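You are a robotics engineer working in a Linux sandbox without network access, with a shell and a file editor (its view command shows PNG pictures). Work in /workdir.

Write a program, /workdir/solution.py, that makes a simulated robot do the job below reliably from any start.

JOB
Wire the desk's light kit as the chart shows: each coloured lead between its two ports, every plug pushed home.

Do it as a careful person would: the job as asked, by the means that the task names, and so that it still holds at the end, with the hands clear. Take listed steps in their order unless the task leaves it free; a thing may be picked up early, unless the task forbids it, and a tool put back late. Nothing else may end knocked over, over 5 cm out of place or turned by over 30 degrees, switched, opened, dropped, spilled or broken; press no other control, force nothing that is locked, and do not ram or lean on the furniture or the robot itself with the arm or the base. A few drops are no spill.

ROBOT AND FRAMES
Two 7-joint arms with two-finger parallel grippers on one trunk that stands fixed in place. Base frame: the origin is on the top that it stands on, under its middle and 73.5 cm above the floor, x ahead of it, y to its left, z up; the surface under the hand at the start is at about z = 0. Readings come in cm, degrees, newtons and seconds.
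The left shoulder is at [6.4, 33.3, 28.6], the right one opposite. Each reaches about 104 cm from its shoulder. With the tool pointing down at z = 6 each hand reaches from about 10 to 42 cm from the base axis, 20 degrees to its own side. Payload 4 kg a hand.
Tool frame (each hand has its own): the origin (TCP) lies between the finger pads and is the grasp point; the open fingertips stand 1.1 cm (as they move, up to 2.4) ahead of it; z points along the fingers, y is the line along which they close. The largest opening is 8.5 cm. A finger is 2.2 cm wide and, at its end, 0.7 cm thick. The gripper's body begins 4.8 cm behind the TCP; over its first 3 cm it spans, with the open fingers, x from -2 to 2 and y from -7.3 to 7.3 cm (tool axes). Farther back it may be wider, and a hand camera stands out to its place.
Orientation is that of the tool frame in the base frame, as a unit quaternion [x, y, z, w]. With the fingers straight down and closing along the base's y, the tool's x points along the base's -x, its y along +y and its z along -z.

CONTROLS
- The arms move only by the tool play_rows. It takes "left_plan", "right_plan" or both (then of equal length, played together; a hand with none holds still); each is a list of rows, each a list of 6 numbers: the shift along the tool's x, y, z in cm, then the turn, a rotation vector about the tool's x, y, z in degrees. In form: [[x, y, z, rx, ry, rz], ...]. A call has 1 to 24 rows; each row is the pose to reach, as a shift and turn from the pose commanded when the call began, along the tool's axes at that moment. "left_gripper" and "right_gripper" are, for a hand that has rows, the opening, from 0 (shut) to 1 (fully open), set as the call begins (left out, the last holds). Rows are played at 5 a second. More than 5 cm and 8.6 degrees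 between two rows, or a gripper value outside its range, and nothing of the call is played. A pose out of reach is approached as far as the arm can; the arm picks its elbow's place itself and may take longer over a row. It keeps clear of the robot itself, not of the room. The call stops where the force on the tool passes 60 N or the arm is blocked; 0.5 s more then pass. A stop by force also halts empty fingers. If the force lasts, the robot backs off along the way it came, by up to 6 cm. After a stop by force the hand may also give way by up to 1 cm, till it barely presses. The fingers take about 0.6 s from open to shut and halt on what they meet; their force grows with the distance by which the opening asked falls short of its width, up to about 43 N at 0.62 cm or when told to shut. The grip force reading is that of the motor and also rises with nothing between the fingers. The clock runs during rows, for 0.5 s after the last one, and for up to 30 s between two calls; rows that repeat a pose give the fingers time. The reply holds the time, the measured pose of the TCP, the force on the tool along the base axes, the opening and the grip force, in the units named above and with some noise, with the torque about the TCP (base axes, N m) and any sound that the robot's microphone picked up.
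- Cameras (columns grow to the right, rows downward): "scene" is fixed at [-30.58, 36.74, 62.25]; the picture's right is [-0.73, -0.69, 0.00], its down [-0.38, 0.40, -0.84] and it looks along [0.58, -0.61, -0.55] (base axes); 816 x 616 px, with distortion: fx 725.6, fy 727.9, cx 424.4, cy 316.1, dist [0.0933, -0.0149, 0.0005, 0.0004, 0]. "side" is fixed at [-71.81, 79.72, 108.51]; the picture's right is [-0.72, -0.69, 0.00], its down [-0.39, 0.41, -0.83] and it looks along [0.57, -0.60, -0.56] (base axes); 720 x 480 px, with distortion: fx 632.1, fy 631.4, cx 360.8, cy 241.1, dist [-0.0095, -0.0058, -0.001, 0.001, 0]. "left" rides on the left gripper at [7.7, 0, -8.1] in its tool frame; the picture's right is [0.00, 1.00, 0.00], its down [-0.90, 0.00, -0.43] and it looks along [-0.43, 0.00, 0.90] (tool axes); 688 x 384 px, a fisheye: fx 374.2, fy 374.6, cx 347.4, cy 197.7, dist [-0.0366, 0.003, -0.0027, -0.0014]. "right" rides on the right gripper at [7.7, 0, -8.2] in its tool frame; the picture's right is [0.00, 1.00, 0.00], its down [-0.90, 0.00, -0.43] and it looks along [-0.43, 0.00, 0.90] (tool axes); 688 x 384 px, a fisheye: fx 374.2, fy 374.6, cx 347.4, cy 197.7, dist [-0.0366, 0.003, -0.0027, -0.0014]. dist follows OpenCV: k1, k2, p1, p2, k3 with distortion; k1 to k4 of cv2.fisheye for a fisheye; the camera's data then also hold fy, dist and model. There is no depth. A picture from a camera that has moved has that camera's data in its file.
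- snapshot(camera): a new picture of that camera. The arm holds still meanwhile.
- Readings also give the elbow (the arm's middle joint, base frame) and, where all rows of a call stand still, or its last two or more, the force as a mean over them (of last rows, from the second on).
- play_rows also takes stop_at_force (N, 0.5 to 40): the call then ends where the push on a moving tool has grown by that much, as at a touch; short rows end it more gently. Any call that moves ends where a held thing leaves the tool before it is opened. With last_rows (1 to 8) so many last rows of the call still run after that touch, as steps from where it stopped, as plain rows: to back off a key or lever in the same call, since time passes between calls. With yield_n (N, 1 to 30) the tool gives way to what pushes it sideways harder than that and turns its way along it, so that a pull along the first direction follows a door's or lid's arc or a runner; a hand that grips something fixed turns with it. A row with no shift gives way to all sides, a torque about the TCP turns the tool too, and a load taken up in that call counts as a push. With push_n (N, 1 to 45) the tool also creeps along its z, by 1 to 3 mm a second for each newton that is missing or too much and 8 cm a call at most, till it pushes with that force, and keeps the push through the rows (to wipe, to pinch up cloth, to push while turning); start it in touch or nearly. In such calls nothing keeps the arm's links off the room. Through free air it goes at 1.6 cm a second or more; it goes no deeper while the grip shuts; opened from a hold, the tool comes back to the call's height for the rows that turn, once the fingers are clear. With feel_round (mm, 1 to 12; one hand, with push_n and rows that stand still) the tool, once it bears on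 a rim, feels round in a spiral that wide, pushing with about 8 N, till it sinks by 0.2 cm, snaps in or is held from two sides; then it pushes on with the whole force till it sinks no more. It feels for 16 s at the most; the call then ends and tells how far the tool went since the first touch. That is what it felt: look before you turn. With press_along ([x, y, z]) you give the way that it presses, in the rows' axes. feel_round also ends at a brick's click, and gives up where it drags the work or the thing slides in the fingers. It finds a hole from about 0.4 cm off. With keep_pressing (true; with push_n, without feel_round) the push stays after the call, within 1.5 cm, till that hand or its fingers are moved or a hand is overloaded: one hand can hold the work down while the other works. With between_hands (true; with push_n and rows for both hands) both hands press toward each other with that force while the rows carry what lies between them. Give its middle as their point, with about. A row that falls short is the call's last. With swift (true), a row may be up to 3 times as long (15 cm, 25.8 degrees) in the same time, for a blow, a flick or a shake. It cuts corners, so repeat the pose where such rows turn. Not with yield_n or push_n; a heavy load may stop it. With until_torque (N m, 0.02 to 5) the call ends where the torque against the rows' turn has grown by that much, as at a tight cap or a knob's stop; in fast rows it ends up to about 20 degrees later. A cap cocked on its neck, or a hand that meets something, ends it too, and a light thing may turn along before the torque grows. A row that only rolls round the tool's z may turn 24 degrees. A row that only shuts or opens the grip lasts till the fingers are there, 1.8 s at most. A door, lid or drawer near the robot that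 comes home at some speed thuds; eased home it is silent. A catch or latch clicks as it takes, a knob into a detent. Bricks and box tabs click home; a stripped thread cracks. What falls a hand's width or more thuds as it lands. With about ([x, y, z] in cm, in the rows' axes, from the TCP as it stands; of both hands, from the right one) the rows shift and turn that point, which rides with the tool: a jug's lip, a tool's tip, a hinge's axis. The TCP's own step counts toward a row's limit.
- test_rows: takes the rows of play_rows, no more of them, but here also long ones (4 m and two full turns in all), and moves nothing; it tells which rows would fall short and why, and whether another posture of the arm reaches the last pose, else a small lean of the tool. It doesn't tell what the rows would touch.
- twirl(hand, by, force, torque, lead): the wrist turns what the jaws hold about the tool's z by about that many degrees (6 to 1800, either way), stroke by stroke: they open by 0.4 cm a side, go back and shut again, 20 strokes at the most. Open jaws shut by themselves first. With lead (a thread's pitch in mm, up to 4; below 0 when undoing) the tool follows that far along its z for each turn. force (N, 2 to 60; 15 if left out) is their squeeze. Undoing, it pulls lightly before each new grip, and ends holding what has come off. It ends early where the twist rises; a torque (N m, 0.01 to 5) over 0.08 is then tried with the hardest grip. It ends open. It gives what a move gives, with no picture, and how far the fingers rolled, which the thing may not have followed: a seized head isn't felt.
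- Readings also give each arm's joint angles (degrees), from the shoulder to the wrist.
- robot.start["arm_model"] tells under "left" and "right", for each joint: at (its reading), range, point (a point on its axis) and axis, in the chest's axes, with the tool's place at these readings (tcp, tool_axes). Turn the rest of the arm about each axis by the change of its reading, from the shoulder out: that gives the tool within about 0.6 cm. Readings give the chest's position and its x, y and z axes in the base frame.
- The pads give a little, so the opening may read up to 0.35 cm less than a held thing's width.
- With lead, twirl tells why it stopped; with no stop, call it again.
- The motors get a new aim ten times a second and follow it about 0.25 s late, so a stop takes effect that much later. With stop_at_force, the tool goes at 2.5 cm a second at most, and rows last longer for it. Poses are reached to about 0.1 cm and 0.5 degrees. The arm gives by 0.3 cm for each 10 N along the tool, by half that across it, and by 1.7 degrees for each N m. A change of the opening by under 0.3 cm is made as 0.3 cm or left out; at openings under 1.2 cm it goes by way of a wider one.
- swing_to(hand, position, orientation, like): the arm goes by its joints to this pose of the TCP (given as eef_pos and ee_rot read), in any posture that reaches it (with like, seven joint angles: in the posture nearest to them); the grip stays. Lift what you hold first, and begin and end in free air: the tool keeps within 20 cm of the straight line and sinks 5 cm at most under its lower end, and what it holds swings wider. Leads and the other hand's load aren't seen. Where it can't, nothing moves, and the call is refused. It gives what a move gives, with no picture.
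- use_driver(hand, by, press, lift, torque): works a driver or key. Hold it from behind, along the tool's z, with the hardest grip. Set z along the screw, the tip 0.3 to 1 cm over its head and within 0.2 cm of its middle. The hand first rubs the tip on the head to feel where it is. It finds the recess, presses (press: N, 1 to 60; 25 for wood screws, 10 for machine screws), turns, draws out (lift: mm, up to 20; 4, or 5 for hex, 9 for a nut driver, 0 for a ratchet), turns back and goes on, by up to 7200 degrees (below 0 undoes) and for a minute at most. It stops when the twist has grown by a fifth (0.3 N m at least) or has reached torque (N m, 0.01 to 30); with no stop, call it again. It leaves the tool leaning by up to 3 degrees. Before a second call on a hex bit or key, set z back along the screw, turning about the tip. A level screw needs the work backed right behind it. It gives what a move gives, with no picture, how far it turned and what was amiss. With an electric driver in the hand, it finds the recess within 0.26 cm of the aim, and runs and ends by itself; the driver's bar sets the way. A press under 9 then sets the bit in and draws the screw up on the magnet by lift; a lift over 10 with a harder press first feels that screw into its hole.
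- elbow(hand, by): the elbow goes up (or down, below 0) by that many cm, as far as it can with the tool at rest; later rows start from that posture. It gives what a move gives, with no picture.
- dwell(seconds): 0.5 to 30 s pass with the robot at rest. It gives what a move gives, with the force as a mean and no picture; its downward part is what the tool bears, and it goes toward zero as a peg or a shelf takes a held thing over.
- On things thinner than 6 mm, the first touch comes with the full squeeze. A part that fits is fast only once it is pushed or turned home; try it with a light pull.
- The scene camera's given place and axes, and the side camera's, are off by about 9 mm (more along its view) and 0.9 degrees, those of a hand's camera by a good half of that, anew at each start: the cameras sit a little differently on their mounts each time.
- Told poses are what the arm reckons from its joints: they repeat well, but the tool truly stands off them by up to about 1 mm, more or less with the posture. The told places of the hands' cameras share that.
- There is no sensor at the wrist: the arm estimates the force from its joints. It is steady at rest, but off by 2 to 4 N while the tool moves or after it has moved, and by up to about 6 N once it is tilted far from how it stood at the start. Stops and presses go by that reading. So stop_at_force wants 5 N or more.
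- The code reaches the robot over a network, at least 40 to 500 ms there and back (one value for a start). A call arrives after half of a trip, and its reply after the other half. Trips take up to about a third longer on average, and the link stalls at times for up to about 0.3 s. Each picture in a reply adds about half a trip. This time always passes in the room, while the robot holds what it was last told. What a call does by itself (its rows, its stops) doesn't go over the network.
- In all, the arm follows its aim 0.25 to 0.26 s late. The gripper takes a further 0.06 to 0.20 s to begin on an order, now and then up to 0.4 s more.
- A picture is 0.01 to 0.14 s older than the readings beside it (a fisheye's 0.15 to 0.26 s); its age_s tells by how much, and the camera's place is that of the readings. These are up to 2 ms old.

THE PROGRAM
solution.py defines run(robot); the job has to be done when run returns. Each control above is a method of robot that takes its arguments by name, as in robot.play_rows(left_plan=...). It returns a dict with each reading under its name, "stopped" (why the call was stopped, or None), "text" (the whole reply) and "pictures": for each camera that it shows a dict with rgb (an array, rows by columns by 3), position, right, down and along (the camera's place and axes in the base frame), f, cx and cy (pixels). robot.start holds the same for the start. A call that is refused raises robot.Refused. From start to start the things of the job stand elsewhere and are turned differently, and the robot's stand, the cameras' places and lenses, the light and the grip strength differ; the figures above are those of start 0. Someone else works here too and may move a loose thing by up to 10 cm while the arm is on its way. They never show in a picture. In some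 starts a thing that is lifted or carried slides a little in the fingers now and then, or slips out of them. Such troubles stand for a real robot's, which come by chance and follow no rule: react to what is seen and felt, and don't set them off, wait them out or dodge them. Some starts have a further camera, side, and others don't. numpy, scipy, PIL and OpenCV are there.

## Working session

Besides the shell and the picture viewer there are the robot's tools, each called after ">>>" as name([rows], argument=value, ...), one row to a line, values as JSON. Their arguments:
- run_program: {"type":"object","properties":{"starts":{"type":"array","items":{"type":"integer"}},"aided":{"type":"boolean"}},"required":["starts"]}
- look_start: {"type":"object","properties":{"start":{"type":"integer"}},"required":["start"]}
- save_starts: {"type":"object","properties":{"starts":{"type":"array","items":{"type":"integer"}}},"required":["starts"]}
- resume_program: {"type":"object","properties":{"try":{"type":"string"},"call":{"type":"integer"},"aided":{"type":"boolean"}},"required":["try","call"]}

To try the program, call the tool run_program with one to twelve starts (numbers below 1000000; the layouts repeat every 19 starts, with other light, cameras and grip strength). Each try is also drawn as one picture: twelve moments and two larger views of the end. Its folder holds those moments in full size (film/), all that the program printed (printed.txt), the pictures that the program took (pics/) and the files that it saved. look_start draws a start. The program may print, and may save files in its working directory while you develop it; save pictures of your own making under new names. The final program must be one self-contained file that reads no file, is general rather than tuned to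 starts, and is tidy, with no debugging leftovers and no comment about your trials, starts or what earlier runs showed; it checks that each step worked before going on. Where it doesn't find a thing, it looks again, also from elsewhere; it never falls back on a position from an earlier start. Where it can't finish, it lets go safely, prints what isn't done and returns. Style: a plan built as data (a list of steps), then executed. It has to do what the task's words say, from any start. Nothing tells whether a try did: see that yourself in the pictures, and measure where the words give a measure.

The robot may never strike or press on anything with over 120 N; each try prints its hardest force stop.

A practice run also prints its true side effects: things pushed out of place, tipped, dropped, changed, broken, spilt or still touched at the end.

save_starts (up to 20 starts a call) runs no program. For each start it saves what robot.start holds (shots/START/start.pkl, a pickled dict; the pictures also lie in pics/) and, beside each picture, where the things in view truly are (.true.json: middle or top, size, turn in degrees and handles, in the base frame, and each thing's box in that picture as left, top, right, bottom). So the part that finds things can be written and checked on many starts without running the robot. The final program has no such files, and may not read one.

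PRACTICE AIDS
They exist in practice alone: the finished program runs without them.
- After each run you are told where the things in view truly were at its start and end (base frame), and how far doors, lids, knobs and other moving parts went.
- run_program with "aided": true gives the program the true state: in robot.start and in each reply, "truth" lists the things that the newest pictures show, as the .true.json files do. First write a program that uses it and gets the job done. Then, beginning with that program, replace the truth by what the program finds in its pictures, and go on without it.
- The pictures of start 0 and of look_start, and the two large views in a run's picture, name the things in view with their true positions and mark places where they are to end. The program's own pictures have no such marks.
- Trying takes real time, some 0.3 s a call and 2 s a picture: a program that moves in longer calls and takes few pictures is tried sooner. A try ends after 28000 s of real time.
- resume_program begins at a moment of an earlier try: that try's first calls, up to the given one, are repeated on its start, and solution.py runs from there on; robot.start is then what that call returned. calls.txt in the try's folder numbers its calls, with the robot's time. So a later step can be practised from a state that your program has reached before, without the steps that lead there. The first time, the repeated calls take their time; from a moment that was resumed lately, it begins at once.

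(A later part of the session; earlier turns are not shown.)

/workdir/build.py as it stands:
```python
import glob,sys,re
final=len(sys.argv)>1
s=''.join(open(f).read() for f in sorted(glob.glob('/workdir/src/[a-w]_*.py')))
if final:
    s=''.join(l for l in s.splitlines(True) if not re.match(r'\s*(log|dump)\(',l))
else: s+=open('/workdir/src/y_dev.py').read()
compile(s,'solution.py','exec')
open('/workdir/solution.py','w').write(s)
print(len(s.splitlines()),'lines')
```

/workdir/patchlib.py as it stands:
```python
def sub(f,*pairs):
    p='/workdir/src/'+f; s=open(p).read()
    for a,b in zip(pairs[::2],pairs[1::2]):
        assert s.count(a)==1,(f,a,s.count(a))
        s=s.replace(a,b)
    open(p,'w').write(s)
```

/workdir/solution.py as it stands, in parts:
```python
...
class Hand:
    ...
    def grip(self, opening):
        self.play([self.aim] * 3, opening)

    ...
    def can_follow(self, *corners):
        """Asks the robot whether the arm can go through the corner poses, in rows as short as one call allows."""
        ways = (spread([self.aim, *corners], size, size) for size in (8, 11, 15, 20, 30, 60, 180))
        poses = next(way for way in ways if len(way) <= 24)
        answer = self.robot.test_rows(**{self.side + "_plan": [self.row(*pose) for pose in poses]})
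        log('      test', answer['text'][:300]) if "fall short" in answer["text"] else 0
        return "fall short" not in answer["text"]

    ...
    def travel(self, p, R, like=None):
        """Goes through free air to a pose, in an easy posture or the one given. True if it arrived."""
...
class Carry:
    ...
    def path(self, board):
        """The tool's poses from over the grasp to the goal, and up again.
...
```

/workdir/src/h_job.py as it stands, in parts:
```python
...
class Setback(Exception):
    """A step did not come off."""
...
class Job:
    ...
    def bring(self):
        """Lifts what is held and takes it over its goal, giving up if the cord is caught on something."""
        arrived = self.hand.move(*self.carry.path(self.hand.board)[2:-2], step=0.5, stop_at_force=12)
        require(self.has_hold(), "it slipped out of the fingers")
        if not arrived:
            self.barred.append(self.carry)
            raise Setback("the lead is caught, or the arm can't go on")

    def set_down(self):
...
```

View /workdir/runs/033_start493/film.png

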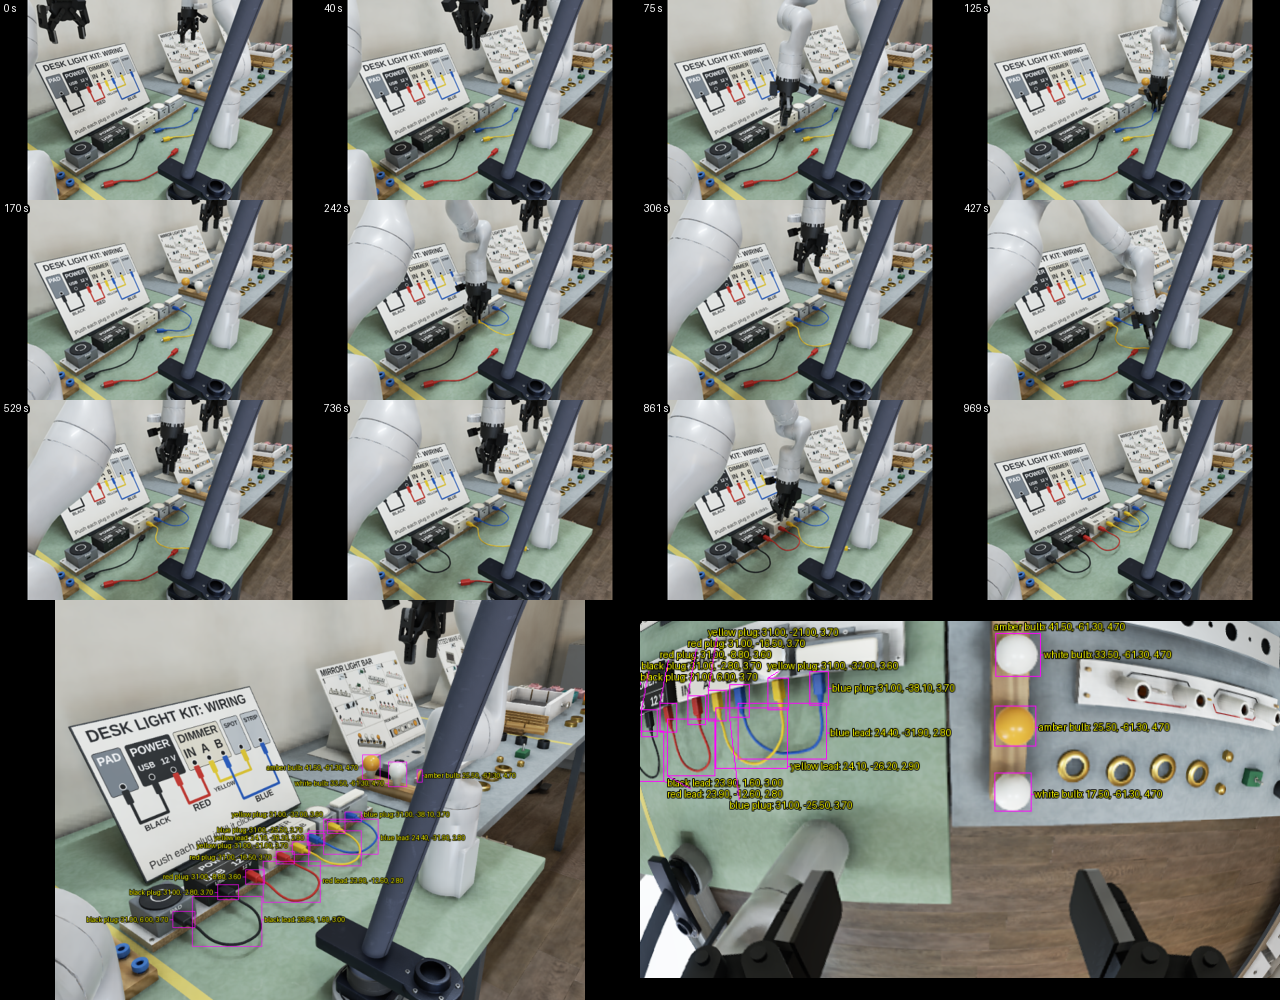

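```bash
cd /workdir; grep -E "CARRY yellow SPOT|tilt|    aim" runs/033_start493/log.txt | cut -c1-200; grep -n "def tilted" -B16 -A22 solution.py | cut -c1-170; grep -h "tilt" runs/033_start*/log.txt | cut -c1-100
```

```text
    aim [0.06 0.07 0.  ] 0.7 0.99
    aim [0.03 0.   0.  ] 0.1 0.99
    aim [0.03 0.01 0.  ] -1.0 0.98
    aim cord -0.049999999999998934
    aim cord -0.049999999999998934
CARRY yellow SPOT left [ 10.51 -21.44   0.7 ] -139 grasp [ 11.2  -20.85   2.69] [-0.22 -0.19 -0.96] REV goal [ 30.07 -31.98   5.69] None 3.6 2.8 0 [ 43.  49. -52.  95.  31.  45.  38.]
    aim [ 0.11 -0.05  0.  ] -1.7 0.96
    tilt -9.0 [0.04 0.03 0.35] 0.98
CARRY yellow SPOT left [ 10.47 -21.34   0.7 ] -138 grasp [ 11.15 -20.74   2.69] [-0.22 -0.19 -0.96] REV goal [ 30.07 -31.64   5.66] None 3.8 2.8 -10 [ 45.  46. -47.  95.  26.  42.  41.]
    aim [ 0.1  -0.06  0.  ] -2.0 0.95
    tilt -9.4 [0.04 0.03 0.36] 0.97
CARRY yellow SPOT left [ 10.41 -21.26   0.7 ] -138 grasp [ 11.09 -20.66   2.69] [-0.22 -0.19 -0.96] REV goal [ 30.07 -31.64   5.66] None 3.7 2.8 -10 [ 45.  46. -47.  95.  26.  42.  41.]
    aim [ 0.11 -0.08  0.  ] -1.9 0.96
    tilt -10.1 [0.05 0.04 0.35] 0.97
CARRY yellow SPOT left [ 10.35 -21.29   0.7 ] -138 grasp [ 11.02 -20.69   2.69] [-0.22 -0.2  -0.96] REV goal [ 30.07 -31.64   5.66] None 3.8 2.8 -10 [ 45.  46. -46.  96.  26.  42.  41.]
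    aim [ 0.16 -0.08  0.  ] -2.1 0.95
    tilt -10.4 [0.04 0.04 0.42] 0.97
    aim cord 0.050000000000001155
    aim [ 0.02 -0.02  0.  ] -0.8 0.98
    aim cord 0.1000000000000012
    aim [ 0.14 -0.28  0.  ] -2.3 0.98
    aim [ 0.05 -0.09  0.  ] -0.1 0.99
    aim cord -0.049999999999998934
    aim [ 0.07 -0.06  0.  ] 1.2 0.98
    aim cord 0.050000000000001155
CARRY yellow SPOT left [  9.83 -20.7    0.7 ] -151 grasp [ 10.62 -20.26   2.69] [-0.26 -0.14 -0.96] REV goal [ 30.07 -31.64   5.66] None 2.6 2.8 -10 [ 47.  47. -43.  91.  19.  47.  60.]
    aim [-0.01 -0.06  0.  ] -0.7 0.97
673-def standing_out(views, board, colour, port):
674-    """The plug that fits the views best at a port, and how far it is from home. Blur makes yellow look longer."""
675-    home, sliding = seated_plug(board, colour, port), [0.5, 0.05, 0, 0, 0, 1]
676-    plug, edges = (fit_plug(views, board, home, sliding, shade=shade) for shade in (colour, edge_shade(colour)))
677-    short = (home.centre - edges.centre) @ board.axes[:, 0] - 0.08 * (colour == "yellow")
678-    return replace(plug, centre=edges.centre), short
679-
680-
681-def may_be_propped(plug, leads):
682-    """Whether another lead crosses the plug or the stretch of cord next to it."""
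683-    own = leads[plug.colour].line(0.4)
684-    near = own[np.linalg.norm(own - plug.centre, axis=1) < 11]
685-    return any(np.linalg.norm(near[:, None, :2] - lead.line(0.4)[:, :2], axis=2).min() < 1.8
686-               for lead in leads.values() if lead.plugs and lead.colour != plug.colour)
687-
688-
689:def tilted(views, board, plug):
690-    """The loose plug with one end raised, if the views agree that it lies so, as when its cord rests on another."""
691-    fit = fit_plug(views, board, plug, [0.4, 0.4, 0.5, 0, 15, 8], 14)
692-    pitch = np.degrees(np.arcsin(fit.axes[2, 0]))
693-    log('    tilt', round(pitch, 1), fit.centre - plug.centre, round(fit.quality, 2))
694-    if abs(pitch) < 5 or fit.quality < 0.8:
695-        return plug
696-    pitch -= np.sign(pitch) * max(0.0, 5 - (abs(pitch) - 5) / 3)
697-    return replace(plug, centre=plug.centre + UP * 1.1 * abs(np.sin(np.radians(pitch))), axes=turn(plug.yaw, pitch))
698-
699-
700-@cache
701-def plug_template(colour, yaw, cell):
702-    """Weights that add up what a plug covers, seen from above, and take off a rim round it."""
703-    ticks = np.arange(-round(3.3 / cell), round(3.3 / cell) + 1) * cell
704-    x, y, _ = (grid(np.zeros(3), [1, 0, 0], ticks, [0, 1, 0], ticks) @ turn(yaw)).transpose(2, 0, 1)
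705-    outside = np.minimum(np.maximum(abs(x) - 1.3, abs(y) - half_body(colour)[1]),
706-                         np.maximum(abs(x + 1.8) - 0.6, abs(y) - 0.33))
707-    if colour == "black":
708-        outside = np.minimum(outside, np.maximum(abs(x - 1.8) - 0.6, abs(y) - 0.6))
709-    inside, rim = outside < -0.03, (outside > 0.35) & (outside < 0.8) & (x > -TIP)
710-    return (inside / inside.sum() - rim / rim.sum()).astype(np.float32) / 2
711-
    tilt -1.7 [0.01 0.02 0.02] 0.98
    tilt 1.1 [0.02 0.05 0.04] 0.98
    tilt -1.0 [0.   0.04 0.19] 0.94
    tilt -1.1 [0.02 0.02 0.13] 0.99
    tilt -2.8 [ 0.01 -0.06  0.2 ] 0.96
    tilt -2.1 [0.01 0.03 0.1 ] 0.98
    tilt -0.3 [-0.01  0.   -0.09] 0.99
    tilt 0.7 [0.   0.01 0.  ] 0.98
    tilt -5.4 [-0.    0.1   0.35] 0.93
    tilt 0.1 [-0.01  0.   -0.04] 0.98
    tilt -0.3 [-0.01 -0.02 -0.11] 0.98
    tilt -0.7 [0.07 0.06 0.29] 0.89
    tilt -0.8 [-0.    0.    0.11] 0.99
    tilt -8.9 [0.04 0.03 0.25] 0.98
    tilt -1.0 [0.01 0.02 0.07] 0.98
    tilt -9.0 [0.04 0.03 0.35] 0.98
    tilt -9.4 [0.04 0.03 0.36] 0.97
    tilt -10.1 [0.05 0.04 0.35] 0.97
    tilt -10.4 [0.04 0.04 0.42] 0.97
```

```bash
cd /workdir; grep -n "def approach" -A32 src/h_job.py | cut -c1-150; grep -n "self.carry\b" src/h_job.py | cut -c1-150
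```

```text
143:    def approach(self, ways):
144-        """Goes over the plug, for the first of these ways that the arm can follow to its end."""
145-        for self.carry in ways:
146-            hover, *rest = self.carry.path(self.hand.board)
147-            self.hand.grip(self.carry.opening)
148-            if self.hand.travel(*hover, self.carry.posture) and self.hand.can_follow(*rest):
149-                return
150-            self.barred.append(self.carry)
151-        raise Setback("the arm can't follow the way")
152-
153-    def take_aim(self):
154-        """Checks from close by that the lead still lies there, and corrects the grasp."""
155-        hand, carry = self.hand, self.carry
156-        view, old = hand.look(), carry.plug
157-        if carry.cord_point is None:
158-            plug = fit_plug([view], hand.board, old, [0.4, 0.4, 0, 0, 0, 8])
159-            log('    aim', plug.centre - old.centre, round(plug.yaw - old.yaw, 1), round(plug.quality, 2))
160-            moved = np.linalg.norm(plug.centre - old.centre)
161-            require(plug.quality > 0.65 and moved < 0.9, "the plug is not where it was")
162-            if not old.port and may_be_propped(old, self.leads):
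163-                plug = tilted([*self.views, view], hand.board, plug)
164-            carry.plug, carry.grasp = plug, carried(carry.grasp, (old.centre, old.axes), (plug.centre, plug.axes))
165-        else:
166-            p, R = carry.grasp
167-            offset = cord_offset(view, hand.board, old.colour, carry.cord_point, R[:, 1])
168-            log('    aim cord', offset)
169-            require(offset is not None, "the cord is not where it was")
170-            carry.grasp = p + offset * R[:, 1], R
171-
172-    def pinch(self):
173-        """Lowers the fingers round the plug or cord and shuts them."""
174-        hand, carry = self.hand, self.carry
175-        p, R = carry.grasp
33:        self.carry, self.held, self.vain_looks = None, None, 0
145:        for self.carry in ways:
146:            hover, *rest = self.carry.path(self.hand.board)
147:            self.hand.grip(self.carry.opening)
148:            if self.hand.travel(*hover, self.carry.posture) and self.hand.can_follow(*rest):
150:            self.barred.append(self.carry)
155:        hand, carry = self.hand, self.carry
174:        hand, carry = self.hand, self.carry
185:        if self.carry.cord_point is not None:
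191:        arrived = self.hand.move(*self.carry.path(self.hand.board)[2:-2], step=0.5, stop_at_force=12)
194:            self.barred.append(self.carry)
199:        self.hand.move(self.carry.goal, step=0.4, stop_at_force=7)
200:        self.hand.grip(max(self.carry.opening, self.carry.release))
216:        home = seated_plug(hand.board, plug.colour, self.carry.port)
217:        return carried((p, R), (plug.centre, plug.axes), (home.centre, home.axes @ turn(0, pitch, self.carry.roll)))
247:            self.clicks[self.carry.port] += hand.clicked
261:            (p, R), (back, facing) = hand.aim, self.carry.grasp
262:            if self.carry.plug.port:
266:                p = p - hand.board.axes[:, 0] * np.clip(hand.board.local(p)[0] + 4, 0, 2) * bool(self.carry.port)
274:            hand.grip(max(hand.width + 1.0, self.carry.opening if self.carry else 0))
```

```bash
cd /workdir; python - <<'E'
from patchlib import sub
sub('h_job.py',
'''        self.carry, self.held, self.vain_looks = None, None, 0
''','''        self.planned, self.carry, self.held, self.vain_looks = None, None, None, 0
''',
'''        for self.carry in ways:
            hover, *rest = self.carry.path(self.hand.board)
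            self.hand.grip(self.carry.opening)
            if self.hand.travel(*hover, self.carry.posture) and self.hand.can_follow(*rest):
                return
            self.barred.append(self.carry)
        raise Setback("the arm can't follow the way")
''','''        for way in ways:
            self.planned, self.carry = way, replace(way)
            hover, *rest = way.path(self.hand.board)
            self.hand.grip(way.opening)
            if self.hand.travel(*hover, way.posture) and self.hand.can_follow(*rest):
                return
            self.barred.append(way)
        raise Setback("the arm can't follow the way")

    def require_way(self, is_open, trouble):
        """Unless its way is open, gives up the carry and keeps its like from being planned again."""
        if not is_open:
            self.barred.append(self.planned)
            raise Setback(trouble)
''',
'''            carry.grasp = p + offset * R[:, 1], R

''','''            carry.grasp = p + offset * R[:, 1], R
        self.require_way(hand.can_follow(*carry.path(hand.board)[1:]), "the arm can't follow the corrected way")

''',
'''        if not arrived:
            self.barred.append(self.carry)
            raise Setback("the lead is caught, or the arm can't go on")
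''','''        self.require_way(arrived, "the lead is caught, or the arm can't go on")
''')
E
python build.py; grep -n "def approach" -A62 solution.py | cut -c1-150; sed -n 1,40p src/y_dev.py; python -c "print([n for n in range(513,700) if n%19==18])"
```

```text
1689 lines
1495:    def approach(self, ways):
1496-        """Goes over the plug, for the first of these ways that the arm can follow to its end."""
1497-        for way in ways:
1498-            self.planned, self.carry = way, replace(way)
1499-            hover, *rest = way.path(self.hand.board)
1500-            self.hand.grip(way.opening)
1501-            if self.hand.travel(*hover, way.posture) and self.hand.can_follow(*rest):
1502-                return
1503-            self.barred.append(way)
1504-        raise Setback("the arm can't follow the way")
1505-
1506-    def require_way(self, is_open, trouble):
1507-        """Unless its way is open, gives up the carry and keeps its like from being planned again."""
1508-        if not is_open:
1509-            self.barred.append(self.planned)
1510-            raise Setback(trouble)
1511-
1512-    def take_aim(self):
1513-        """Checks from close by that the lead still lies there, and corrects the grasp."""
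1514-        hand, carry = self.hand, self.carry
1515-        view, old = hand.look(), carry.plug
1516-        if carry.cord_point is None:
1517-            plug = fit_plug([view], hand.board, old, [0.4, 0.4, 0, 0, 0, 8])
1518-            log('    aim', plug.centre - old.centre, round(plug.yaw - old.yaw, 1), round(plug.quality, 2))
1519-            moved = np.linalg.norm(plug.centre - old.centre)
1520-            require(plug.quality > 0.65 and moved < 0.9, "the plug is not where it was")
1521-            if not old.port and may_be_propped(old, self.leads):
1522-                plug = tilted([*self.views, view], hand.board, plug)
1523-            carry.plug, carry.grasp = plug, carried(carry.grasp, (old.centre, old.axes), (plug.centre, plug.axes))
1524-        else:
1525-            p, R = carry.grasp
1526-            offset = cord_offset(view, hand.board, old.colour, carry.cord_point, R[:, 1])
1527-            log('    aim cord', offset)
1528-            require(offset is not None, "the cord is not where it was")
1529-            carry.grasp = p + offset * R[:, 1], R
1530-        self.require_way(hand.can_follow(*carry.path(hand.board)[1:]), "the arm can't follow the corrected way")
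1531-
1532-    def pinch(self):
1533-        """Lowers the fingers round the plug or cord and shuts them."""
1534-        hand, carry = self.hand, self.carry
1535-        p, R = carry.grasp
1536-        hand.move((p - 6 * R[:, 2], R))
1537-        arrived = hand.move((p, R), step=0.4, stop_at_force=7)
1538-        require(np.linalg.norm(hand.pose[0] - p) < (0.4 if arrived else 0.25), "the fingers came down on something")
1539-        hand.grip(0)
1540-        self.held = Plug(carry.plug.colour, (carry.plug.centre - hand.pose[0]) @ R * [1, 0, 1], R.T @ carry.plug.axes)
1541-        require(self.has_hold(), "the fingers did not close on what they were meant to")
1542-
1543-    def has_hold(self):
1544-        """Whether the opening is that of the plug or cord that should be in the fingers."""
1545-        if self.carry.cord_point is not None:
1546-            return 0.12 < self.hand.width < 0.8
1547-        return abs(self.hand.width - 2 * half_body(self.held.colour)[1]) < 0.22
1548-
1549-    def bring(self):
1550-        """Lifts what is held and takes it over its goal, giving up if the cord is caught on something."""
1551-        arrived = self.hand.move(*self.carry.path(self.hand.board)[2:-2], step=0.5, stop_at_force=12)
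1552-        require(self.has_hold(), "it slipped out of the fingers")
1553-        self.require_way(arrived, "the lead is caught, or the arm can't go on")
1554-
1555-    def set_down(self):
1556-        """Lays the lead on the desk; the next survey shows how it came to lie."""
1557-        self.hand.move(self.carry.goal, step=0.4, stop_at_force=7)


import pickle, time, os, traceback
LOG = open("log.txt", "w")
SHOTS = []
np.set_printoptions(suppress=True, precision=2, linewidth=220)
def log(*a): print(*a, file=LOG, flush=True)
def dump(hand, reply):
    import inspect
    tag = inspect.stack()[2].function
    pic = dict(reply["pictures"][hand.side]); pic["rgb"] = cv2.imencode(".png", pic["rgb"])[1]
    T = reply.get("truth"); T = T["things"] if isinstance(T, dict) else T
    s = dict(tag=tag, side=hand.side, pic=pic, pose=hand.pose, width=hand.width, truth=T, q=hand.joints, mount=hand.mount, mat=np.tile(np.median(hand.mat_colours, 0), (3000, 1)).astype(np.float16) if len(hand.mat_colours) else hand.mat_colours,
             board=hand.board and (hand.board.x, hand.board.y, hand.board.yaw))
    with open("shots.stream", "ab") as f: pickle.dump(s, f)
    SHOTS.append(0)
    log("    SHOT", len(SHOTS) - 1, tag, [(t["name"][:3], t["centre"], round((t["yaw"] + 270) % 360 - 180), t["tilt"]) for t in T or [] if "plug" in t["name"]] if tag not in ("view_ports", "seek_board") else "")
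_run = run
def run(robot):
    try: _run(robot)
    except BaseException:
        log(traceback.format_exc()); raise
[531, 550, 569, 588, 607, 626, 645, 664, 683]
```

>>> run_program(starts=[493,531,550,569,588,607])

```text
start 493: the program ran to its end; ended at 635 s after 313 calls; force stops 0; side effects: none; picture: runs/034_start493/film.png
truly, at the start (base frame, cm): black lead middle [26.5, -3.4, 0.3]; black plug middle [28.5, 8.9, 0.6], turned -14.0 degrees; black plug middle [30.1, -15.4, 0.6], turned -159.0 degrees; red lead middle [15.7, -3.6, 0.3]; red plug middle [21.4, 7.5, 0.7], turned -32.0 degrees; red plug middle [15.3, -16.1, 0.7], turned -177.0 degrees; yellow lead middle [17.3, -32.0, 0.3]; yellow plug middle [22.2, -20.5, 0.7], turned -28.0 degrees; yellow plug middle [17.8, -44.5, 0.7], turned -173.0 degrees; blue lead middle [24.6, -35.0, 0.3]; blue plug middle [28.5, -23.2, 0.7], turned -23.0 degrees; blue plug middle [26.1, -47.4, 0.7], turned -169.0 degrees; amber bulb middle [41.5, -61.3, 4.7], turned -90.0 degrees; white bulb middle [33.5, -61.3, 4.7], turned -90.0 degrees; end cap middle [42.5, -67.8, 1.4], turned -90.0 degrees; amber bulb middle [25.5, -61.3, 4.7], turned -90.0 degrees
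truly, at the end (base frame, cm): black lead middle [23.9, 1.6, 3.0]; black plug middle [31.0, 6.0, 3.7], turned -90.0 degrees; black plug middle [31.0, -2.8, 3.7], turned -90.0 degrees; red lead middle [23.9, -12.6, 2.6]; red plug middle [31.0, -8.8, 3.6], turned -90.0 degrees; red plug middle [31.0, -16.5, 3.6], turned -90.0 degrees; yellow lead middle [24.1, -26.5, 3.0]; yellow plug middle [31.0, -21.0, 3.7], turned -90.0 degrees; yellow plug middle [31.0, -32.0, 3.7], turned -90.0 degrees; blue lead middle [24.4, -31.9, 2.9]; blue plug middle [31.0, -25.5, 3.7], turned -90.0 degrees; blue plug middle [31.0, -38.1, 3.7], turned -90.0 degrees; amber bulb middle [25.5, -61.3, 4.7], turned -90.0 degrees; white bulb middle [33.5, -61.3, 4.7], turned -90.0 degrees; white bulb middle [17.5, -61.3, 4.7], turned -90.0 degrees; amber bulb middle [41.5, -61.3, 4.7], turned -90.0 degrees
All four leads are wired as the chart shows, with every plug home.

start 531: the program ran to its end; ended at 623 s after 311 calls; force stops 0; side effects: none; picture: runs/034_start531/film.png
truly, at the start (base frame, cm): black lead middle [26.5, -3.4, 0.3]; black plug middle [28.5, 8.9, 0.6], turned -14.0 degrees; black plug middle [30.1, -15.4, 0.6], turned -159.0 degrees; red lead middle [15.7, -3.6, 0.3]; red plug middle [21.4, 7.5, 0.7], turned -32.0 degrees; red plug middle [15.3, -16.1, 0.7], turned -177.0 degrees; yellow lead middle [17.3, -32.0, 0.3]; yellow plug middle [22.2, -20.5, 0.7], turned -28.0 degrees; yellow plug middle [17.8, -44.5, 0.7], turned -173.0 degrees; blue lead middle [24.6, -35.1, 0.3]; blue plug middle [28.5, -23.2, 0.7], turned -23.0 degrees; blue plug middle [26.1, -47.5, 0.7], turned -169.0 degrees; amber bulb middle [41.5, -61.3, 4.7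], turned -90.0 degrees; white bulb middle [33.5, -61.3, 4.7], turned -90.0 degrees; amber bulb middle [25.5, -61.3, 4.7], turned -90.0 degrees; bulb holder middle [29.5, -61.3, 1.3], turned -90.0 degrees
truly, at the end (base frame, cm): black lead middle [23.9, 1.6, 3.1]; black plug middle [31.0, 6.0, 3.7], turned -90.0 degrees; black plug middle [31.0, -2.8, 3.7], turned -90.0 degrees; red lead middle [23.9, -12.6, 2.9]; red plug middle [31.0, -8.8, 3.7], turned -90.0 degrees; red plug middle [31.0, -16.5, 3.7], turned -90.0 degrees; yellow lead middle [24.1, -26.5, 3.1]; yellow plug middle [31.0, -21.0, 3.7], turned -89.0 degrees; yellow plug middle [31.0, -32.0, 3.7], turned -90.0 degrees; blue lead middle [24.4, -31.9, 2.9]; blue plug middle [31.0, -25.5, 3.7], turned -89.0 degrees; blue plug middle [31.0, -38.1, 3.7], turned -90.0 degrees; amber bulb middle [25.5, -61.3, 4.7], turned -90.0 degrees; white bulb middle [33.5, -61.3, 4.7], turned -90.0 degrees; white bulb middle [17.5, -61.3, 4.7], turned -90.0 degrees; amber bulb middle [41.5, -61.3, 4.7], turned -90.0 degrees
All four leads are wired as the chart shows, with every plug home.

start 550: the program ran to its end; ended at 761 s after 369 calls; force stops 0; side effects: none; picture: runs/034_start550/film.png
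truly, at the start (base frame, cm): black lead middle [26.5, -3.4, 0.3]; black plug middle [28.5, 8.9, 0.6], turned -14.0 degrees; black plug middle [30.1, -15.4, 0.6], turned -159.0 degrees; red lead middle [15.7, -3.6, 0.3]; red plug middle [21.4, 7.5, 0.7], turned -32.0 degrees; red plug middle [15.3, -16.1, 0.7], turned -177.0 degrees; yellow lead middle [17.3, -32.0, 0.3]; yellow plug middle [22.2, -20.5, 0.7], turned -28.0 degrees; yellow plug middle [17.8, -44.5, 0.7], turned -173.0 degrees; blue lead middle [24.6, -35.1, 0.3]; blue plug middle [28.5, -23.2, 0.7], turned -23.0 degrees; blue plug middle [26.1, -47.5, 0.7], turned -169.0 degrees; white bulb middle [33.5, -61.3, 4.7], turned -90.0 degrees; amber bulb middle [41.5, -61.3, 4.7], turned -90.0 degrees; amber bulb middle [25.5, -61.3, 4.7], turned -90.0 degrees; bulb holder middle [29.5, -61.3, 1.3], turned -90.0 degrees
truly, at the end (base frame, cm): black lead middle [23.9, 1.6, 3.0]; black plug middle [31.0, 6.0, 3.7], turned -90.0 degrees; black plug middle [31.0, -2.8, 3.7], turned -90.0 degrees; red lead middle [23.9, -12.6, 2.9]; red plug middle [31.0, -8.8, 3.7], turned -90.0 degrees; red plug middle [31.0, -16.5, 3.7], turned -90.0 degrees; yellow lead middle [24.1, -26.5, 3.1]; yellow plug middle [31.0, -21.0, 3.7], turned -90.0 degrees; yellow plug middle [31.0, -32.0, 3.7], turned -90.0 degrees; blue lead middle [24.4, -31.9, 2.9]; blue plug middle [31.0, -25.5, 3.7], turned -90.0 degrees; blue plug middle [31.0, -38.1, 3.7], turned -90.0 degrees; amber bulb middle [25.5, -61.3, 4.7], turned -90.0 degrees; white bulb middle [33.5, -61.3, 4.7], turned -90.0 degrees; white bulb middle [17.5, -61.3, 4.7], turned -90.0 degrees; amber bulb middle [41.5, -61.3, 4.7], turned -90.0 degrees
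All four leads are wired as the chart shows, with every plug home.

start 569: the program ran to its end; ended at 764 s after 387 calls; force stops 0; side effects: none; picture: runs/034_start569/film.png
truly, at the start (base frame, cm): black lead middle [26.5, -3.4, 0.3]; black plug middle [28.5, 8.9, 0.6], turned -14.0 degrees; black plug middle [30.1, -15.4, 0.6], turned -159.0 degrees; red lead middle [15.7, -3.6, 0.3]; red plug middle [21.4, 7.5, 0.7], turned -32.0 degrees; red plug middle [15.3, -16.1, 0.7], turned -177.0 degrees; yellow lead middle [17.3, -32.0, 0.3]; yellow plug middle [22.2, -20.5, 0.7], turned -28.0 degrees; yellow plug middle [17.8, -44.5, 0.7], turned -173.0 degrees; blue lead middle [24.6, -35.1, 0.3]; blue plug middle [28.5, -23.2, 0.7], turned -23.0 degrees; blue plug middle [26.1, -47.5, 0.7], turned -169.0 degrees; amber bulb middle [41.5, -61.3, 4.7], turned -90.0 degrees; white bulb middle [33.5, -61.3, 4.7], turned -90.0 degrees; end cap middle [42.5, -67.8, 1.4], turned -90.0 degrees; amber bulb middle [25.5, -61.3, 4.7], turned -90.0 degrees
truly, at the end (base frame, cm): black lead middle [23.9, 1.6, 3.0]; black plug middle [31.0, 6.0, 3.7], turned -90.0 degrees; black plug middle [31.0, -2.8, 3.7], turned -90.0 degrees; red lead middle [23.9, -12.6, 2.9]; red plug middle [31.0, -8.8, 3.7], turned -90.0 degrees; red plug middle [31.0, -16.5, 3.7], turned -90.0 degrees; yellow lead middle [24.1, -26.5, 3.0]; yellow plug middle [31.0, -21.0, 3.7], turned -90.0 degrees; yellow plug middle [31.0, -32.0, 3.7], turned -90.0 degrees; blue lead middle [24.4, -31.9, 2.7]; blue plug middle [31.0, -25.5, 3.7], turned -90.0 degrees; blue plug middle [31.0, -38.1, 3.7], turned -90.0 degrees; amber bulb middle [25.5, -61.3, 4.7],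 turned -90.0 degrees; white bulb middle [33.5, -61.3, 4.7], turned -90.0 degrees; white bulb middle [17.5, -61.3, 4.7], turned -90.0 degrees; amber bulb middle [41.5, -61.3, 4.7], turned -90.0 degrees
push_home: the way to the port is barred
All four leads are wired as the chart shows, with every plug home.

start 588: the program ran to its end; ended at 659 s after 314 calls; force stops 0; side effects: none; picture: runs/034_start588/film.png
truly, at the start (base frame, cm): black lead middle [26.5, -3.4, 0.3]; black plug middle [28.5, 8.9, 0.6], turned -14.0 degrees; black plug middle [30.1, -15.4, 0.6], turned -159.0 degrees; red lead middle [15.7, -3.6, 0.3]; red plug middle [21.4, 7.5, 0.7], turned -32.0 degrees; red plug middle [15.3, -16.1, 0.7], turned -177.0 degrees; yellow lead middle [17.3, -32.0, 0.3]; yellow plug middle [22.2, -20.5, 0.7], turned -28.0 degrees; yellow plug middle [17.8, -44.5, 0.7], turned -173.0 degrees; blue lead middle [24.6, -35.1, 0.3]; blue plug middle [28.5, -23.2, 0.7], turned -23.0 degrees; blue plug middle [26.1, -47.5, 0.7], turned -169.0 degrees; amber bulb middle [41.5, -61.3, 4.7], turned -90.0 degrees; white bulb middle [33.5, -61.3, 4.7], turned -90.0 degrees; amber bulb middle [25.5, -61.3, 4.7], turned -90.0 degrees; bulb holder middle [29.5, -61.3, 1.3], turned -90.0 degrees
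truly, at the end (base frame, cm): black lead middle [23.9, 1.6, 3.0]; black plug middle [31.0, 6.0, 3.7], turned -90.0 degrees; black plug middle [31.0, -2.8, 3.7], turned -90.0 degrees; red lead middle [23.9, -12.6, 3.0]; red plug middle [31.0, -8.8, 3.7], turned -90.0 degrees; red plug middle [31.0, -16.5, 3.7], turned -90.0 degrees; yellow lead middle [24.1, -26.5, 3.0]; yellow plug middle [31.0, -21.0, 3.7], turned -90.0 degrees; yellow plug middle [31.0, -32.0, 3.7], turned -90.0 degrees; blue lead middle [24.4, -31.9, 2.9]; blue plug middle [31.0, -25.5, 3.7], turned -90.0 degrees; blue plug middle [31.0, -38.1, 3.7], turned -90.0 degrees; amber bulb middle [25.5, -61.3, 4.7], turned -90.0 degrees; white bulb middle [33.5, -61.3, 4.7], turned -90.0 degrees; white bulb middle [17.5, -61.3, 4.7], turned -90.0 degrees; amber bulb middle [41.5, -61.3, 4.7], turned -90.0 degrees
All four leads are wired as the chart shows, with every plug home.

start 607: the program ran to its end; ended at 650 s after 311 calls; force stops 0; side effects: none; picture: runs/034_start607/film.png
truly, at the start (base frame, cm): black lead middle [26.5, -3.4, 0.3]; black plug middle [28.5, 8.9, 0.6], turned -14.0 degrees; black plug middle [30.1, -15.4, 0.6], turned -159.0 degrees; red lead middle [15.7, -3.6, 0.3]; red plug middle [21.4, 7.5, 0.7], turned -32.0 degrees; red plug middle [15.3, -16.1, 0.7], turned -177.0 degrees; yellow lead middle [17.3, -32.0, 0.3]; yellow plug middle [22.2, -20.5, 0.7], turned -28.0 degrees; yellow plug middle [17.8, -44.5, 0.7], turned -173.0 degrees; blue lead middle [24.6, -35.0, 0.3]; blue plug middle [28.5, -23.2, 0.7], turned -23.0 degrees; blue plug middle [26.1, -47.4, 0.7], turned -169.0 degrees; amber bulb middle [41.5, -61.3, 4.7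], turned -90.0 degrees; white bulb middle [33.5, -61.3, 4.7], turned -90.0 degrees; amber bulb middle [25.5, -61.3, 4.7], turned -90.0 degrees; bulb holder middle [29.5, -61.3, 1.3], turned -90.0 degrees
truly, at the end (base frame, cm): black lead middle [23.9, 1.6, 3.0]; black plug middle [31.0, 6.0, 3.7], turned -90.0 degrees; black plug middle [31.0, -2.8, 3.7], turned -90.0 degrees; red lead middle [23.9, -12.9, 2.9]; red plug middle [31.0, -8.8, 3.7], turned -90.0 degrees; red plug middle [31.0, -16.5, 3.7], turned -90.0 degrees; yellow lead middle [24.1, -26.5, 3.0]; yellow plug middle [31.0, -21.0, 3.7], turned -90.0 degrees; yellow plug middle [31.0, -32.0, 3.7], turned -90.0 degrees; blue lead middle [24.4, -31.8, 2.9]; blue plug middle [31.0, -25.5, 3.7], turned -90.0 degrees; blue plug middle [31.0, -38.1, 3.7], turned -90.0 degrees; amber bulb middle [25.5, -61.3, 4.7], turned -90.0 degrees; white bulb middle [33.5, -61.3, 4.7], turned -90.0 degrees; white bulb middle [17.5, -61.3, 4.7], turned -90.0 degrees; amber bulb middle [41.5, -61.3, 4.7], turned -90.0 degrees
All four leads are wired as the chart shows, with every plug home.
```

```bash
cd /workdir; grep -E "CARRY|SETBACK|      test" runs/034_start569/log.txt | cut -c1-240; grep -B16 -A14 "SETBACK" runs/034_start569/log.txt | cut -c1-260; for d in runs/034_start*; do echo $d tests $(grep -c "      test" $d/log.txt) carries $(grep -c CARRY $d/log.txt); done
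```

```text
CARRY blue STRIP right [ 26.19 -47.43   0.7 ] -79 grasp [ 26.14 -47.17   2.59] [-0.02  0.12 -0.99] REV goal [ 30.83 -38.13   5.59] None 1.9 2.8 0 [-59.  18. -21. 131.   3.  37. -43.]
CARRY blue DIMMER B left [ 27.73 -23.39   0.7 ] 45 grasp [ 27.28 -23.84   2.62] [ 0.12  0.12 -0.98] REV goal [ 30.42 -25.46   5.62] None 1.5 2.8 0 [  80.   55.   12.   56.   -1.   75. -117.]
CARRY yellow DIMMER A left [ 22.29 -20.37   0.7 ] 63 grasp [ 22.15 -20.64   2.47] [ 0.  0. -1.] REV goal [ 30.75 -20.96   5.47] None 0.2 2.8 0 [  81.   44.   14.   78.  -12.   59. -127.]
CARRY yellow None left [ 17.56 -37.14   0.7 ] -98 grasp [ 18.66 -26.14   2.58] [-0.04 -0.17 -0.98] FWD goal [ 18.8  -23.73   2.73] [ 18.59 -26.44   0.84] 6.8 1.7 0.0 [  84.   43.   16.   82.  -21.   49. -135.]
CARRY yellow None left [ 19.97 -34.91   0.7 ] -83 grasp [ 18.22 -26.56   2.65] [ 0.08 -0.33 -0.94] REV goal [ 18.49 -19.6    2.8 ] [ 18.41 -27.33   0.47] 7.7 1.7 0.0 [ 68.  38. -17.  98.  27.  27. -26.]
CARRY yellow None left [ 13.97 -28.87   0.7 ] -110 grasp [ 16.53 -20.54   2.42] [ 0.  0. -1.] FWD goal [ 17.84 -15.     2.57] [ 16.53 -20.54   0.71] 5.9 1.7 0.0 [  88.   43.   17.   82.  -13.   58. -136.]
CARRY yellow SPOT left [ 11.65 -21.06   0.7 ] -130 grasp [ 12.23 -20.36   2.69] [-0.19 -0.22 -0.96] REV goal [ 30.17 -31.96   5.69] None 3.2 2.8 0 [ 43.  45. -49.  99.  31.  40.  29.]
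SETBACK push_home the way to the port is barred
CARRY yellow SPOT left [ 26.47 -33.05   0.7 ] -33 grasp [ 26.11 -32.81   2.54] [ 0.06 -0.04 -1.  ] REV goal [ 30.65 -31.96   5.54] None 0.8 2.8 0 [ 72.  60.  -7.  44.   9.  73. -44.]
CARRY black None left [ 30.17 -15.44   0.6 ] -69 grasp [24.85 -3.34  2.42] [ 0.  0. -1.] REV goal [18.64 -0.29  2.57] [24.85 -3.34  0.6 ] 4.0 1.7 0.0 [ 37.  34. -37. 109.  27.  46.   0.]
CARRY black POWER USB left [ 26.19 -11.16   0.6 ] -53 grasp [ 25.93 -10.82   2.52] [ 0.04 -0.06 -1.  ] REV goal [30.57 -2.71  5.62] None 0.3 3.1 0 [ 57.  34. -13. 101.  12.  43. -24.]
CARRY red DIMMER IN left [ 15.22 -16.08   0.7 ] -89 grasp [ 15.21 -15.78   2.47] [ 0.  0. -1.] REV goal [ 30.74 -16.46   5.47] None 0.1 2.8 0 [ 60.  41. -32.  91.  25.  55. -12.]
CARRY red None left [17.87  0.13  0.7 ] 97 grasp [18.66 -4.71  2.42] [ 0.  0. -1.] FWD goal [ 18.01 -11.42   2.57] [18.66 -4.71  1.04] 5.3 1.7 0.0 [ 48.  31. -32. 111.  24.  44.  -2.]
CARRY red POWER 12 V left [15.84 -4.49  0.7 ] 95 grasp [15.87 -4.79  2.47] [ 0.  0. -1.] REV goal [30.72 -8.71  5.47] None 0.2 2.8 0 [  92.   27.   23.  114.  -15.   42. -155.]
CARRY black PAD left [25.12 10.37  0.6 ] 53 grasp [24.86 10.03  2.52] [ 0.04  0.06 -1.  ] REV goal [30.55  6.04  5.62] None 0.2 3.1 0 [  52.   18.   -4.  128.    9.   35. -116.]
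      play left 8 None [ 28.72 -31.96   5.69] [ 28.73 -31.99   5.65] F [1.2, 0.4, -1.3] w 1.37 None  393.9
      play left 13 None [ 31.52 -31.96   5.69] [ 29.54 -32.     5.84] F [-1.8, 1.0, 0.7] w 1.37 None stopped in row 9 (left hand): the force on the tool changed by as much as was asked; the commanded pose now lies on the row's line, as far along as th 396.3
    touch 0.78 [-0.78 -0.04  0.15]
      play left 5 None [ 29.54 -32.     5.84] [ 29.84 -31.78   6.06] F [-0.1, 0.0, -0.3] w 1.37 None stopped in row 5 (left hand): it sank and bears again, or is held from two sides; the commanded pose is now the measured one 413.3
    felt 0.48 [-0.48  0.18  0.37]
      play left 13 None [ 31.62 -31.78   6.06] [ 29.76 -31.97   5.89] F [-20.3, 2.5, 0.3] w 1.37 None  416.5
    pushed 0.56 [-0.56 -0.01  0.2 ] False
      play left 5 None [ 32.22 -31.77   6.06] [ 29.81 -31.99   5.91] F [-26.4, 5.3, 1.9] w 1.37 None  418.1
    pushed 0.51 [-0.51 -0.03  0.22] False
      play left 6 None [ 32.82 -31.77   6.06] [ 29.86 -32.     5.93] F [-30.8, 7.5, 3.6] w 1.37 None  419.9
    pushed 0.46 [-0.46 -0.04  0.24] False
      play left 1 None [ 29.86 -31.78   6.06] [ 29.8  -31.99   5.81] F [0.7, -6.3, -4.0] w 1.37 None  420.7
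      play left 14 None [ 26.57 -31.97   8.29] [ 26.59 -31.99   8.26] F [1.0, 0.3, -1.1] w 1.37 None  424.1
    SHOT 38 line_up []
    held [-0.11  0.    0.  ] [0. 0. 0.] 0.9 believed [ 27.48 -31.98   6.27]
      play left 8 None [ 28.46 -31.96   5.58] [ 28.22 -32.     6.  ] F [1.4, -1.7, 0.3] w 1.37 None  426.4
SETBACK push_home the way to the port is barred
 step put_back left 426
      play left 24 None [ 19.02 -25.44   6.  ] [ 28.14 -31.9    5.96] F [0.6, -0.9, -0.3] w 1.37 None  427.4
 step let_go left 427
      play left 3 2.8 [ 28.14 -31.9    5.96] [ 28.15 -31.91   5.97] F [0.6, -0.9, -0.2] w 2.84 None  428.8
      play left 4 None [ 26.18 -31.9   10.56] [ 26.17 -31.93  10.53] F [-0.1, -2.9, -2.2] w 2.84 None  430.2
      play left 1 None [ 26.18 -31.9   12.  ] [ 26.18 -31.86  11.93] F [1.5, -1.1, -0.7] w 2.84 None  431.0
      play left 4 None [ 26.8  -21.43  16.  ] [ 26.82 -21.4   15.93] F [0.9, -2.9, -0.2] w 2.84 None  432.5
 step survey left 432
      swing left [ 24.6  -25.    27.21] [ 0.02 -0.04  0.02] [ 76.  43.   4.  49.   2.  86. -73.] [ 76.  43.   5.  49.   1.  87. -73.] None 434.8
      play left 3 8.5 [ 24.6  -25.    27.21] [ 24.62 -25.05  27.22] F [2.4, -0.7, -1.8] w 8.51 None  436.6
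    SHOT 39 survey []
      swing left [24.53 -5.96 27.21] [ 0.03 -0.01  0.02] [ 56.  18. -15.  92.  10.  69. -74.] [ 57.  18. -15.  92.  10.  69. -74.] None 439.5
    SHOT 40 survey []
   port PAD 0.03 0.58 False
runs/034_start493 tests 0 carries 11
runs/034_start531 tests 0 carries 11
runs/034_start550 tests 0 carries 14
runs/034_start569 tests 0 carries 14
runs/034_start588 tests 0 carries 11
runs/034_start607 tests 0 carries 11
```

```bash
cd /workdir; awk '/CARRY yellow SPOT/{c++} c==1' runs/034_start569/log.txt | head -32 | cut -c1-230; echo; echo "second attempts / feels in the dev runs:"; for d in runs/0{23,24,27,28,30,33,34}_start*; do [ -f $d/log.txt ] && echo $d $(grep -c "    touch" $d/log.txt) $(grep -c "    felt" $d/log.txt) $(grep -c "step push_home" $d/log.txt); done | awk '$2!=$4 || $3>0'; ls runs/034_start569/pics | tr '\n' ' '
```

```text
CARRY yellow SPOT left [ 11.65 -21.06   0.7 ] -130 grasp [ 12.23 -20.36   2.69] [-0.19 -0.22 -0.96] REV goal [ 30.17 -31.96   5.69] None 3.2 2.8 0 [ 43.  45. -49.  99.  31.  40.  29.]
 step use left 360
 step approach left 360
      play left 3 2.8 [ 24.6  -25.    27.21] [ 24.58 -25.    27.19] F [1.1, -3.2, -1.1] w 2.84 None  366.1
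      swing left [ 13.92 -18.34  11.29] [-0.02  0.04  0.05] [ 43.  45. -49.  99.  31.  40.  29.] [ 44.  45. -48.  98.  30.  40.  29.] None 372.1
 step take_aim left 372
    SHOT 36 take_aim []
    aim [ 0.09 -0.06  0.  ] -2.6 0.96
    tilt -9.2 [0.03 0.03 0.33] 0.97
 step pinch left 372
      play left 2 None [ 13.02 -19.72   8.75] [ 13.01 -19.69   8.73] F [0.8, -3.2, 0.0] w 2.84 None  373.6
      play left 17 None [ 12.22 -20.6    2.87] [ 12.21 -20.6    2.82] F [0.1, -1.6, -0.8] w 2.84 None  377.6
      play left 3 0 [ 12.22 -20.6    2.87] [ 12.22 -20.62   2.87] F [-0.1, -2.4, 1.2] w 1.4 None  379.2
 step bring left 379
      play left 24 None [ 16.37 -23.89   8.42] [ 16.39 -23.89   8.45] F [1.7, -0.8, -1.7] w 1.4 None  384.7
      play left 24 None [ 25.43 -31.07   8.3 ] [ 25.36 -31.05   8.34] F [1.3, 0.0, 0.4] w 1.4 None  390.1
      play left 4 None [ 26.57 -31.97   8.29] [ 26.54 -31.98   8.28] F [0.6, -3.1, -0.2] w 1.37 None  391.5
 step push_home left 392
    SHOT 37 line_up []
    held [-0.14 -0.   -0.  ] [0. 0. 0.] 0.89 believed [ 27.43 -31.98   6.29]
      play left 8 None [ 28.72 -31.96   5.69] [ 28.73 -31.99   5.65] F [1.2, 0.4, -1.3] w 1.37 None  393.9
      play left 13 None [ 31.52 -31.96   5.69] [ 29.54 -32.     5.84] F [-1.8, 1.0, 0.7] w 1.37 None stopped in row 9 (left hand): the force on the tool changed by as much as was asked; the commanded pose now lies on the row's lin
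    touch 0.78 [-0.78 -0.04  0.15]
      play left 5 None [ 29.54 -32.     5.84] [ 29.84 -31.78   6.06] F [-0.1, 0.0, -0.3] w 1.37 None stopped in row 5 (left hand): it sank and bears again, or is held from two sides; the commanded pose is now the measured one 413.
    felt 0.48 [-0.48  0.18  0.37]
      play left 13 None [ 31.62 -31.78   6.06] [ 29.76 -31.97   5.89] F [-20.3, 2.5, 0.3] w 1.37 None  416.5
    pushed 0.56 [-0.56 -0.01  0.2 ] False
      play left 5 None [ 32.22 -31.77   6.06] [ 29.81 -31.99   5.91] F [-26.4, 5.3, 1.9] w 1.37 None  418.1
    pushed 0.51 [-0.51 -0.03  0.22] False
      play left 6 None [ 32.82 -31.77   6.06] [ 29.86 -32.     5.93] F [-30.8, 7.5, 3.6] w 1.37 None  419.9
    pushed 0.46 [-0.46 -0.04  0.24] False
      play left 1 None [ 29.86 -31.78   6.06] [ 29.8  -31.99   5.81] F [0.7, -6.3, -4.0] w 1.37 None  420.7

second attempts / feels in the dev runs:
runs/023_start373 8 2 8
runs/023_start374 8 1 8
runs/024_start383 9 1 9
runs/024_start391 8 1 8
runs/024_start396 8 1 8
runs/024_start397 8 1 8
runs/024_start400 8 1 8
runs/027_start386 8 1 8
runs/027_start390 8 1 8
runs/033_start463 8 1 8
runs/034_start550 8 1 8
runs/034_start569 10 1 9
000_left.json 000_left.png 000_right.json 000_right.png 000_scene.json 000_scene.png 000_side.json 000_side.png 004_left.json 004_left.png 008_left.json 008_left.png 011_left.json 011_left.png 013_left.json 013_left.png 015_left.json 015_left.png 018_left.json 018_left.png 021_left.json 021_left.png 033_right.json 033_right.png 035_right.json 035_right.png 038_right.json 038_right.png 040_right.json 040_right.png 043_right.json 043_right.png 045_right.json 045_right.png 051_left.json 051_left.png 053_left.json 053_left.png 060_right.json 060_right.png 069_right.json 069_right.png 083_right.json 083_right.png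 086_right.json 086_right.png 095_left.json 095_left.png 102_left.json 102_left.png 116_left.json 116_left.png 118_left.json 118_left.png 123_left.json 123_left.png 131_left.json 131_left.png 144_left.json 144_left.png 146_left.json 146_left.png 151_left.json 151_left.png 167_left.json 167_left.png 169_left.json 169_left.png 173_left.json 173_left.png 189_left.json 189_left.png 191_left.json 191_left.png 196_left.json 196_left.png 212_left.json 212_left.png 214_left.json 214_left.png 219_left.json 219_left.png 228_left.json 228_left.png 238_left.json 238_left.png 249_left.json 249_left.png 251_left.json 251_left.png 255_left.json 255_left.png 262_left.json 262_left.png 270_left.json 270_left.png 283_left.json 283_left.png 285_left.json 285_left.png 290_left.json 290_left.png 305_left.json 305_left.png 308_left.json 308_left.png 312_left.json 312_left.png 319_left.json 319_left.png 332_left.json 332_left.png 334_left.json 334_left.png 338_left.json 338_left.png 346_left.json 346_left.png 358_left.json 358_left.png 360_left.json 360_left.png 365_left.json 365_left.png 379_left.json 379_left.png 381_left.json 381_left.png 386_left.json 386_left.png 393_left.json 393_left.png 406_left.json 406_left.png 408_left.json 408_left.png 412_left.json 412_left.png 418_left.json 418_left.png 431_left.json 431_left.png 433_left.json 433_left.png 
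```

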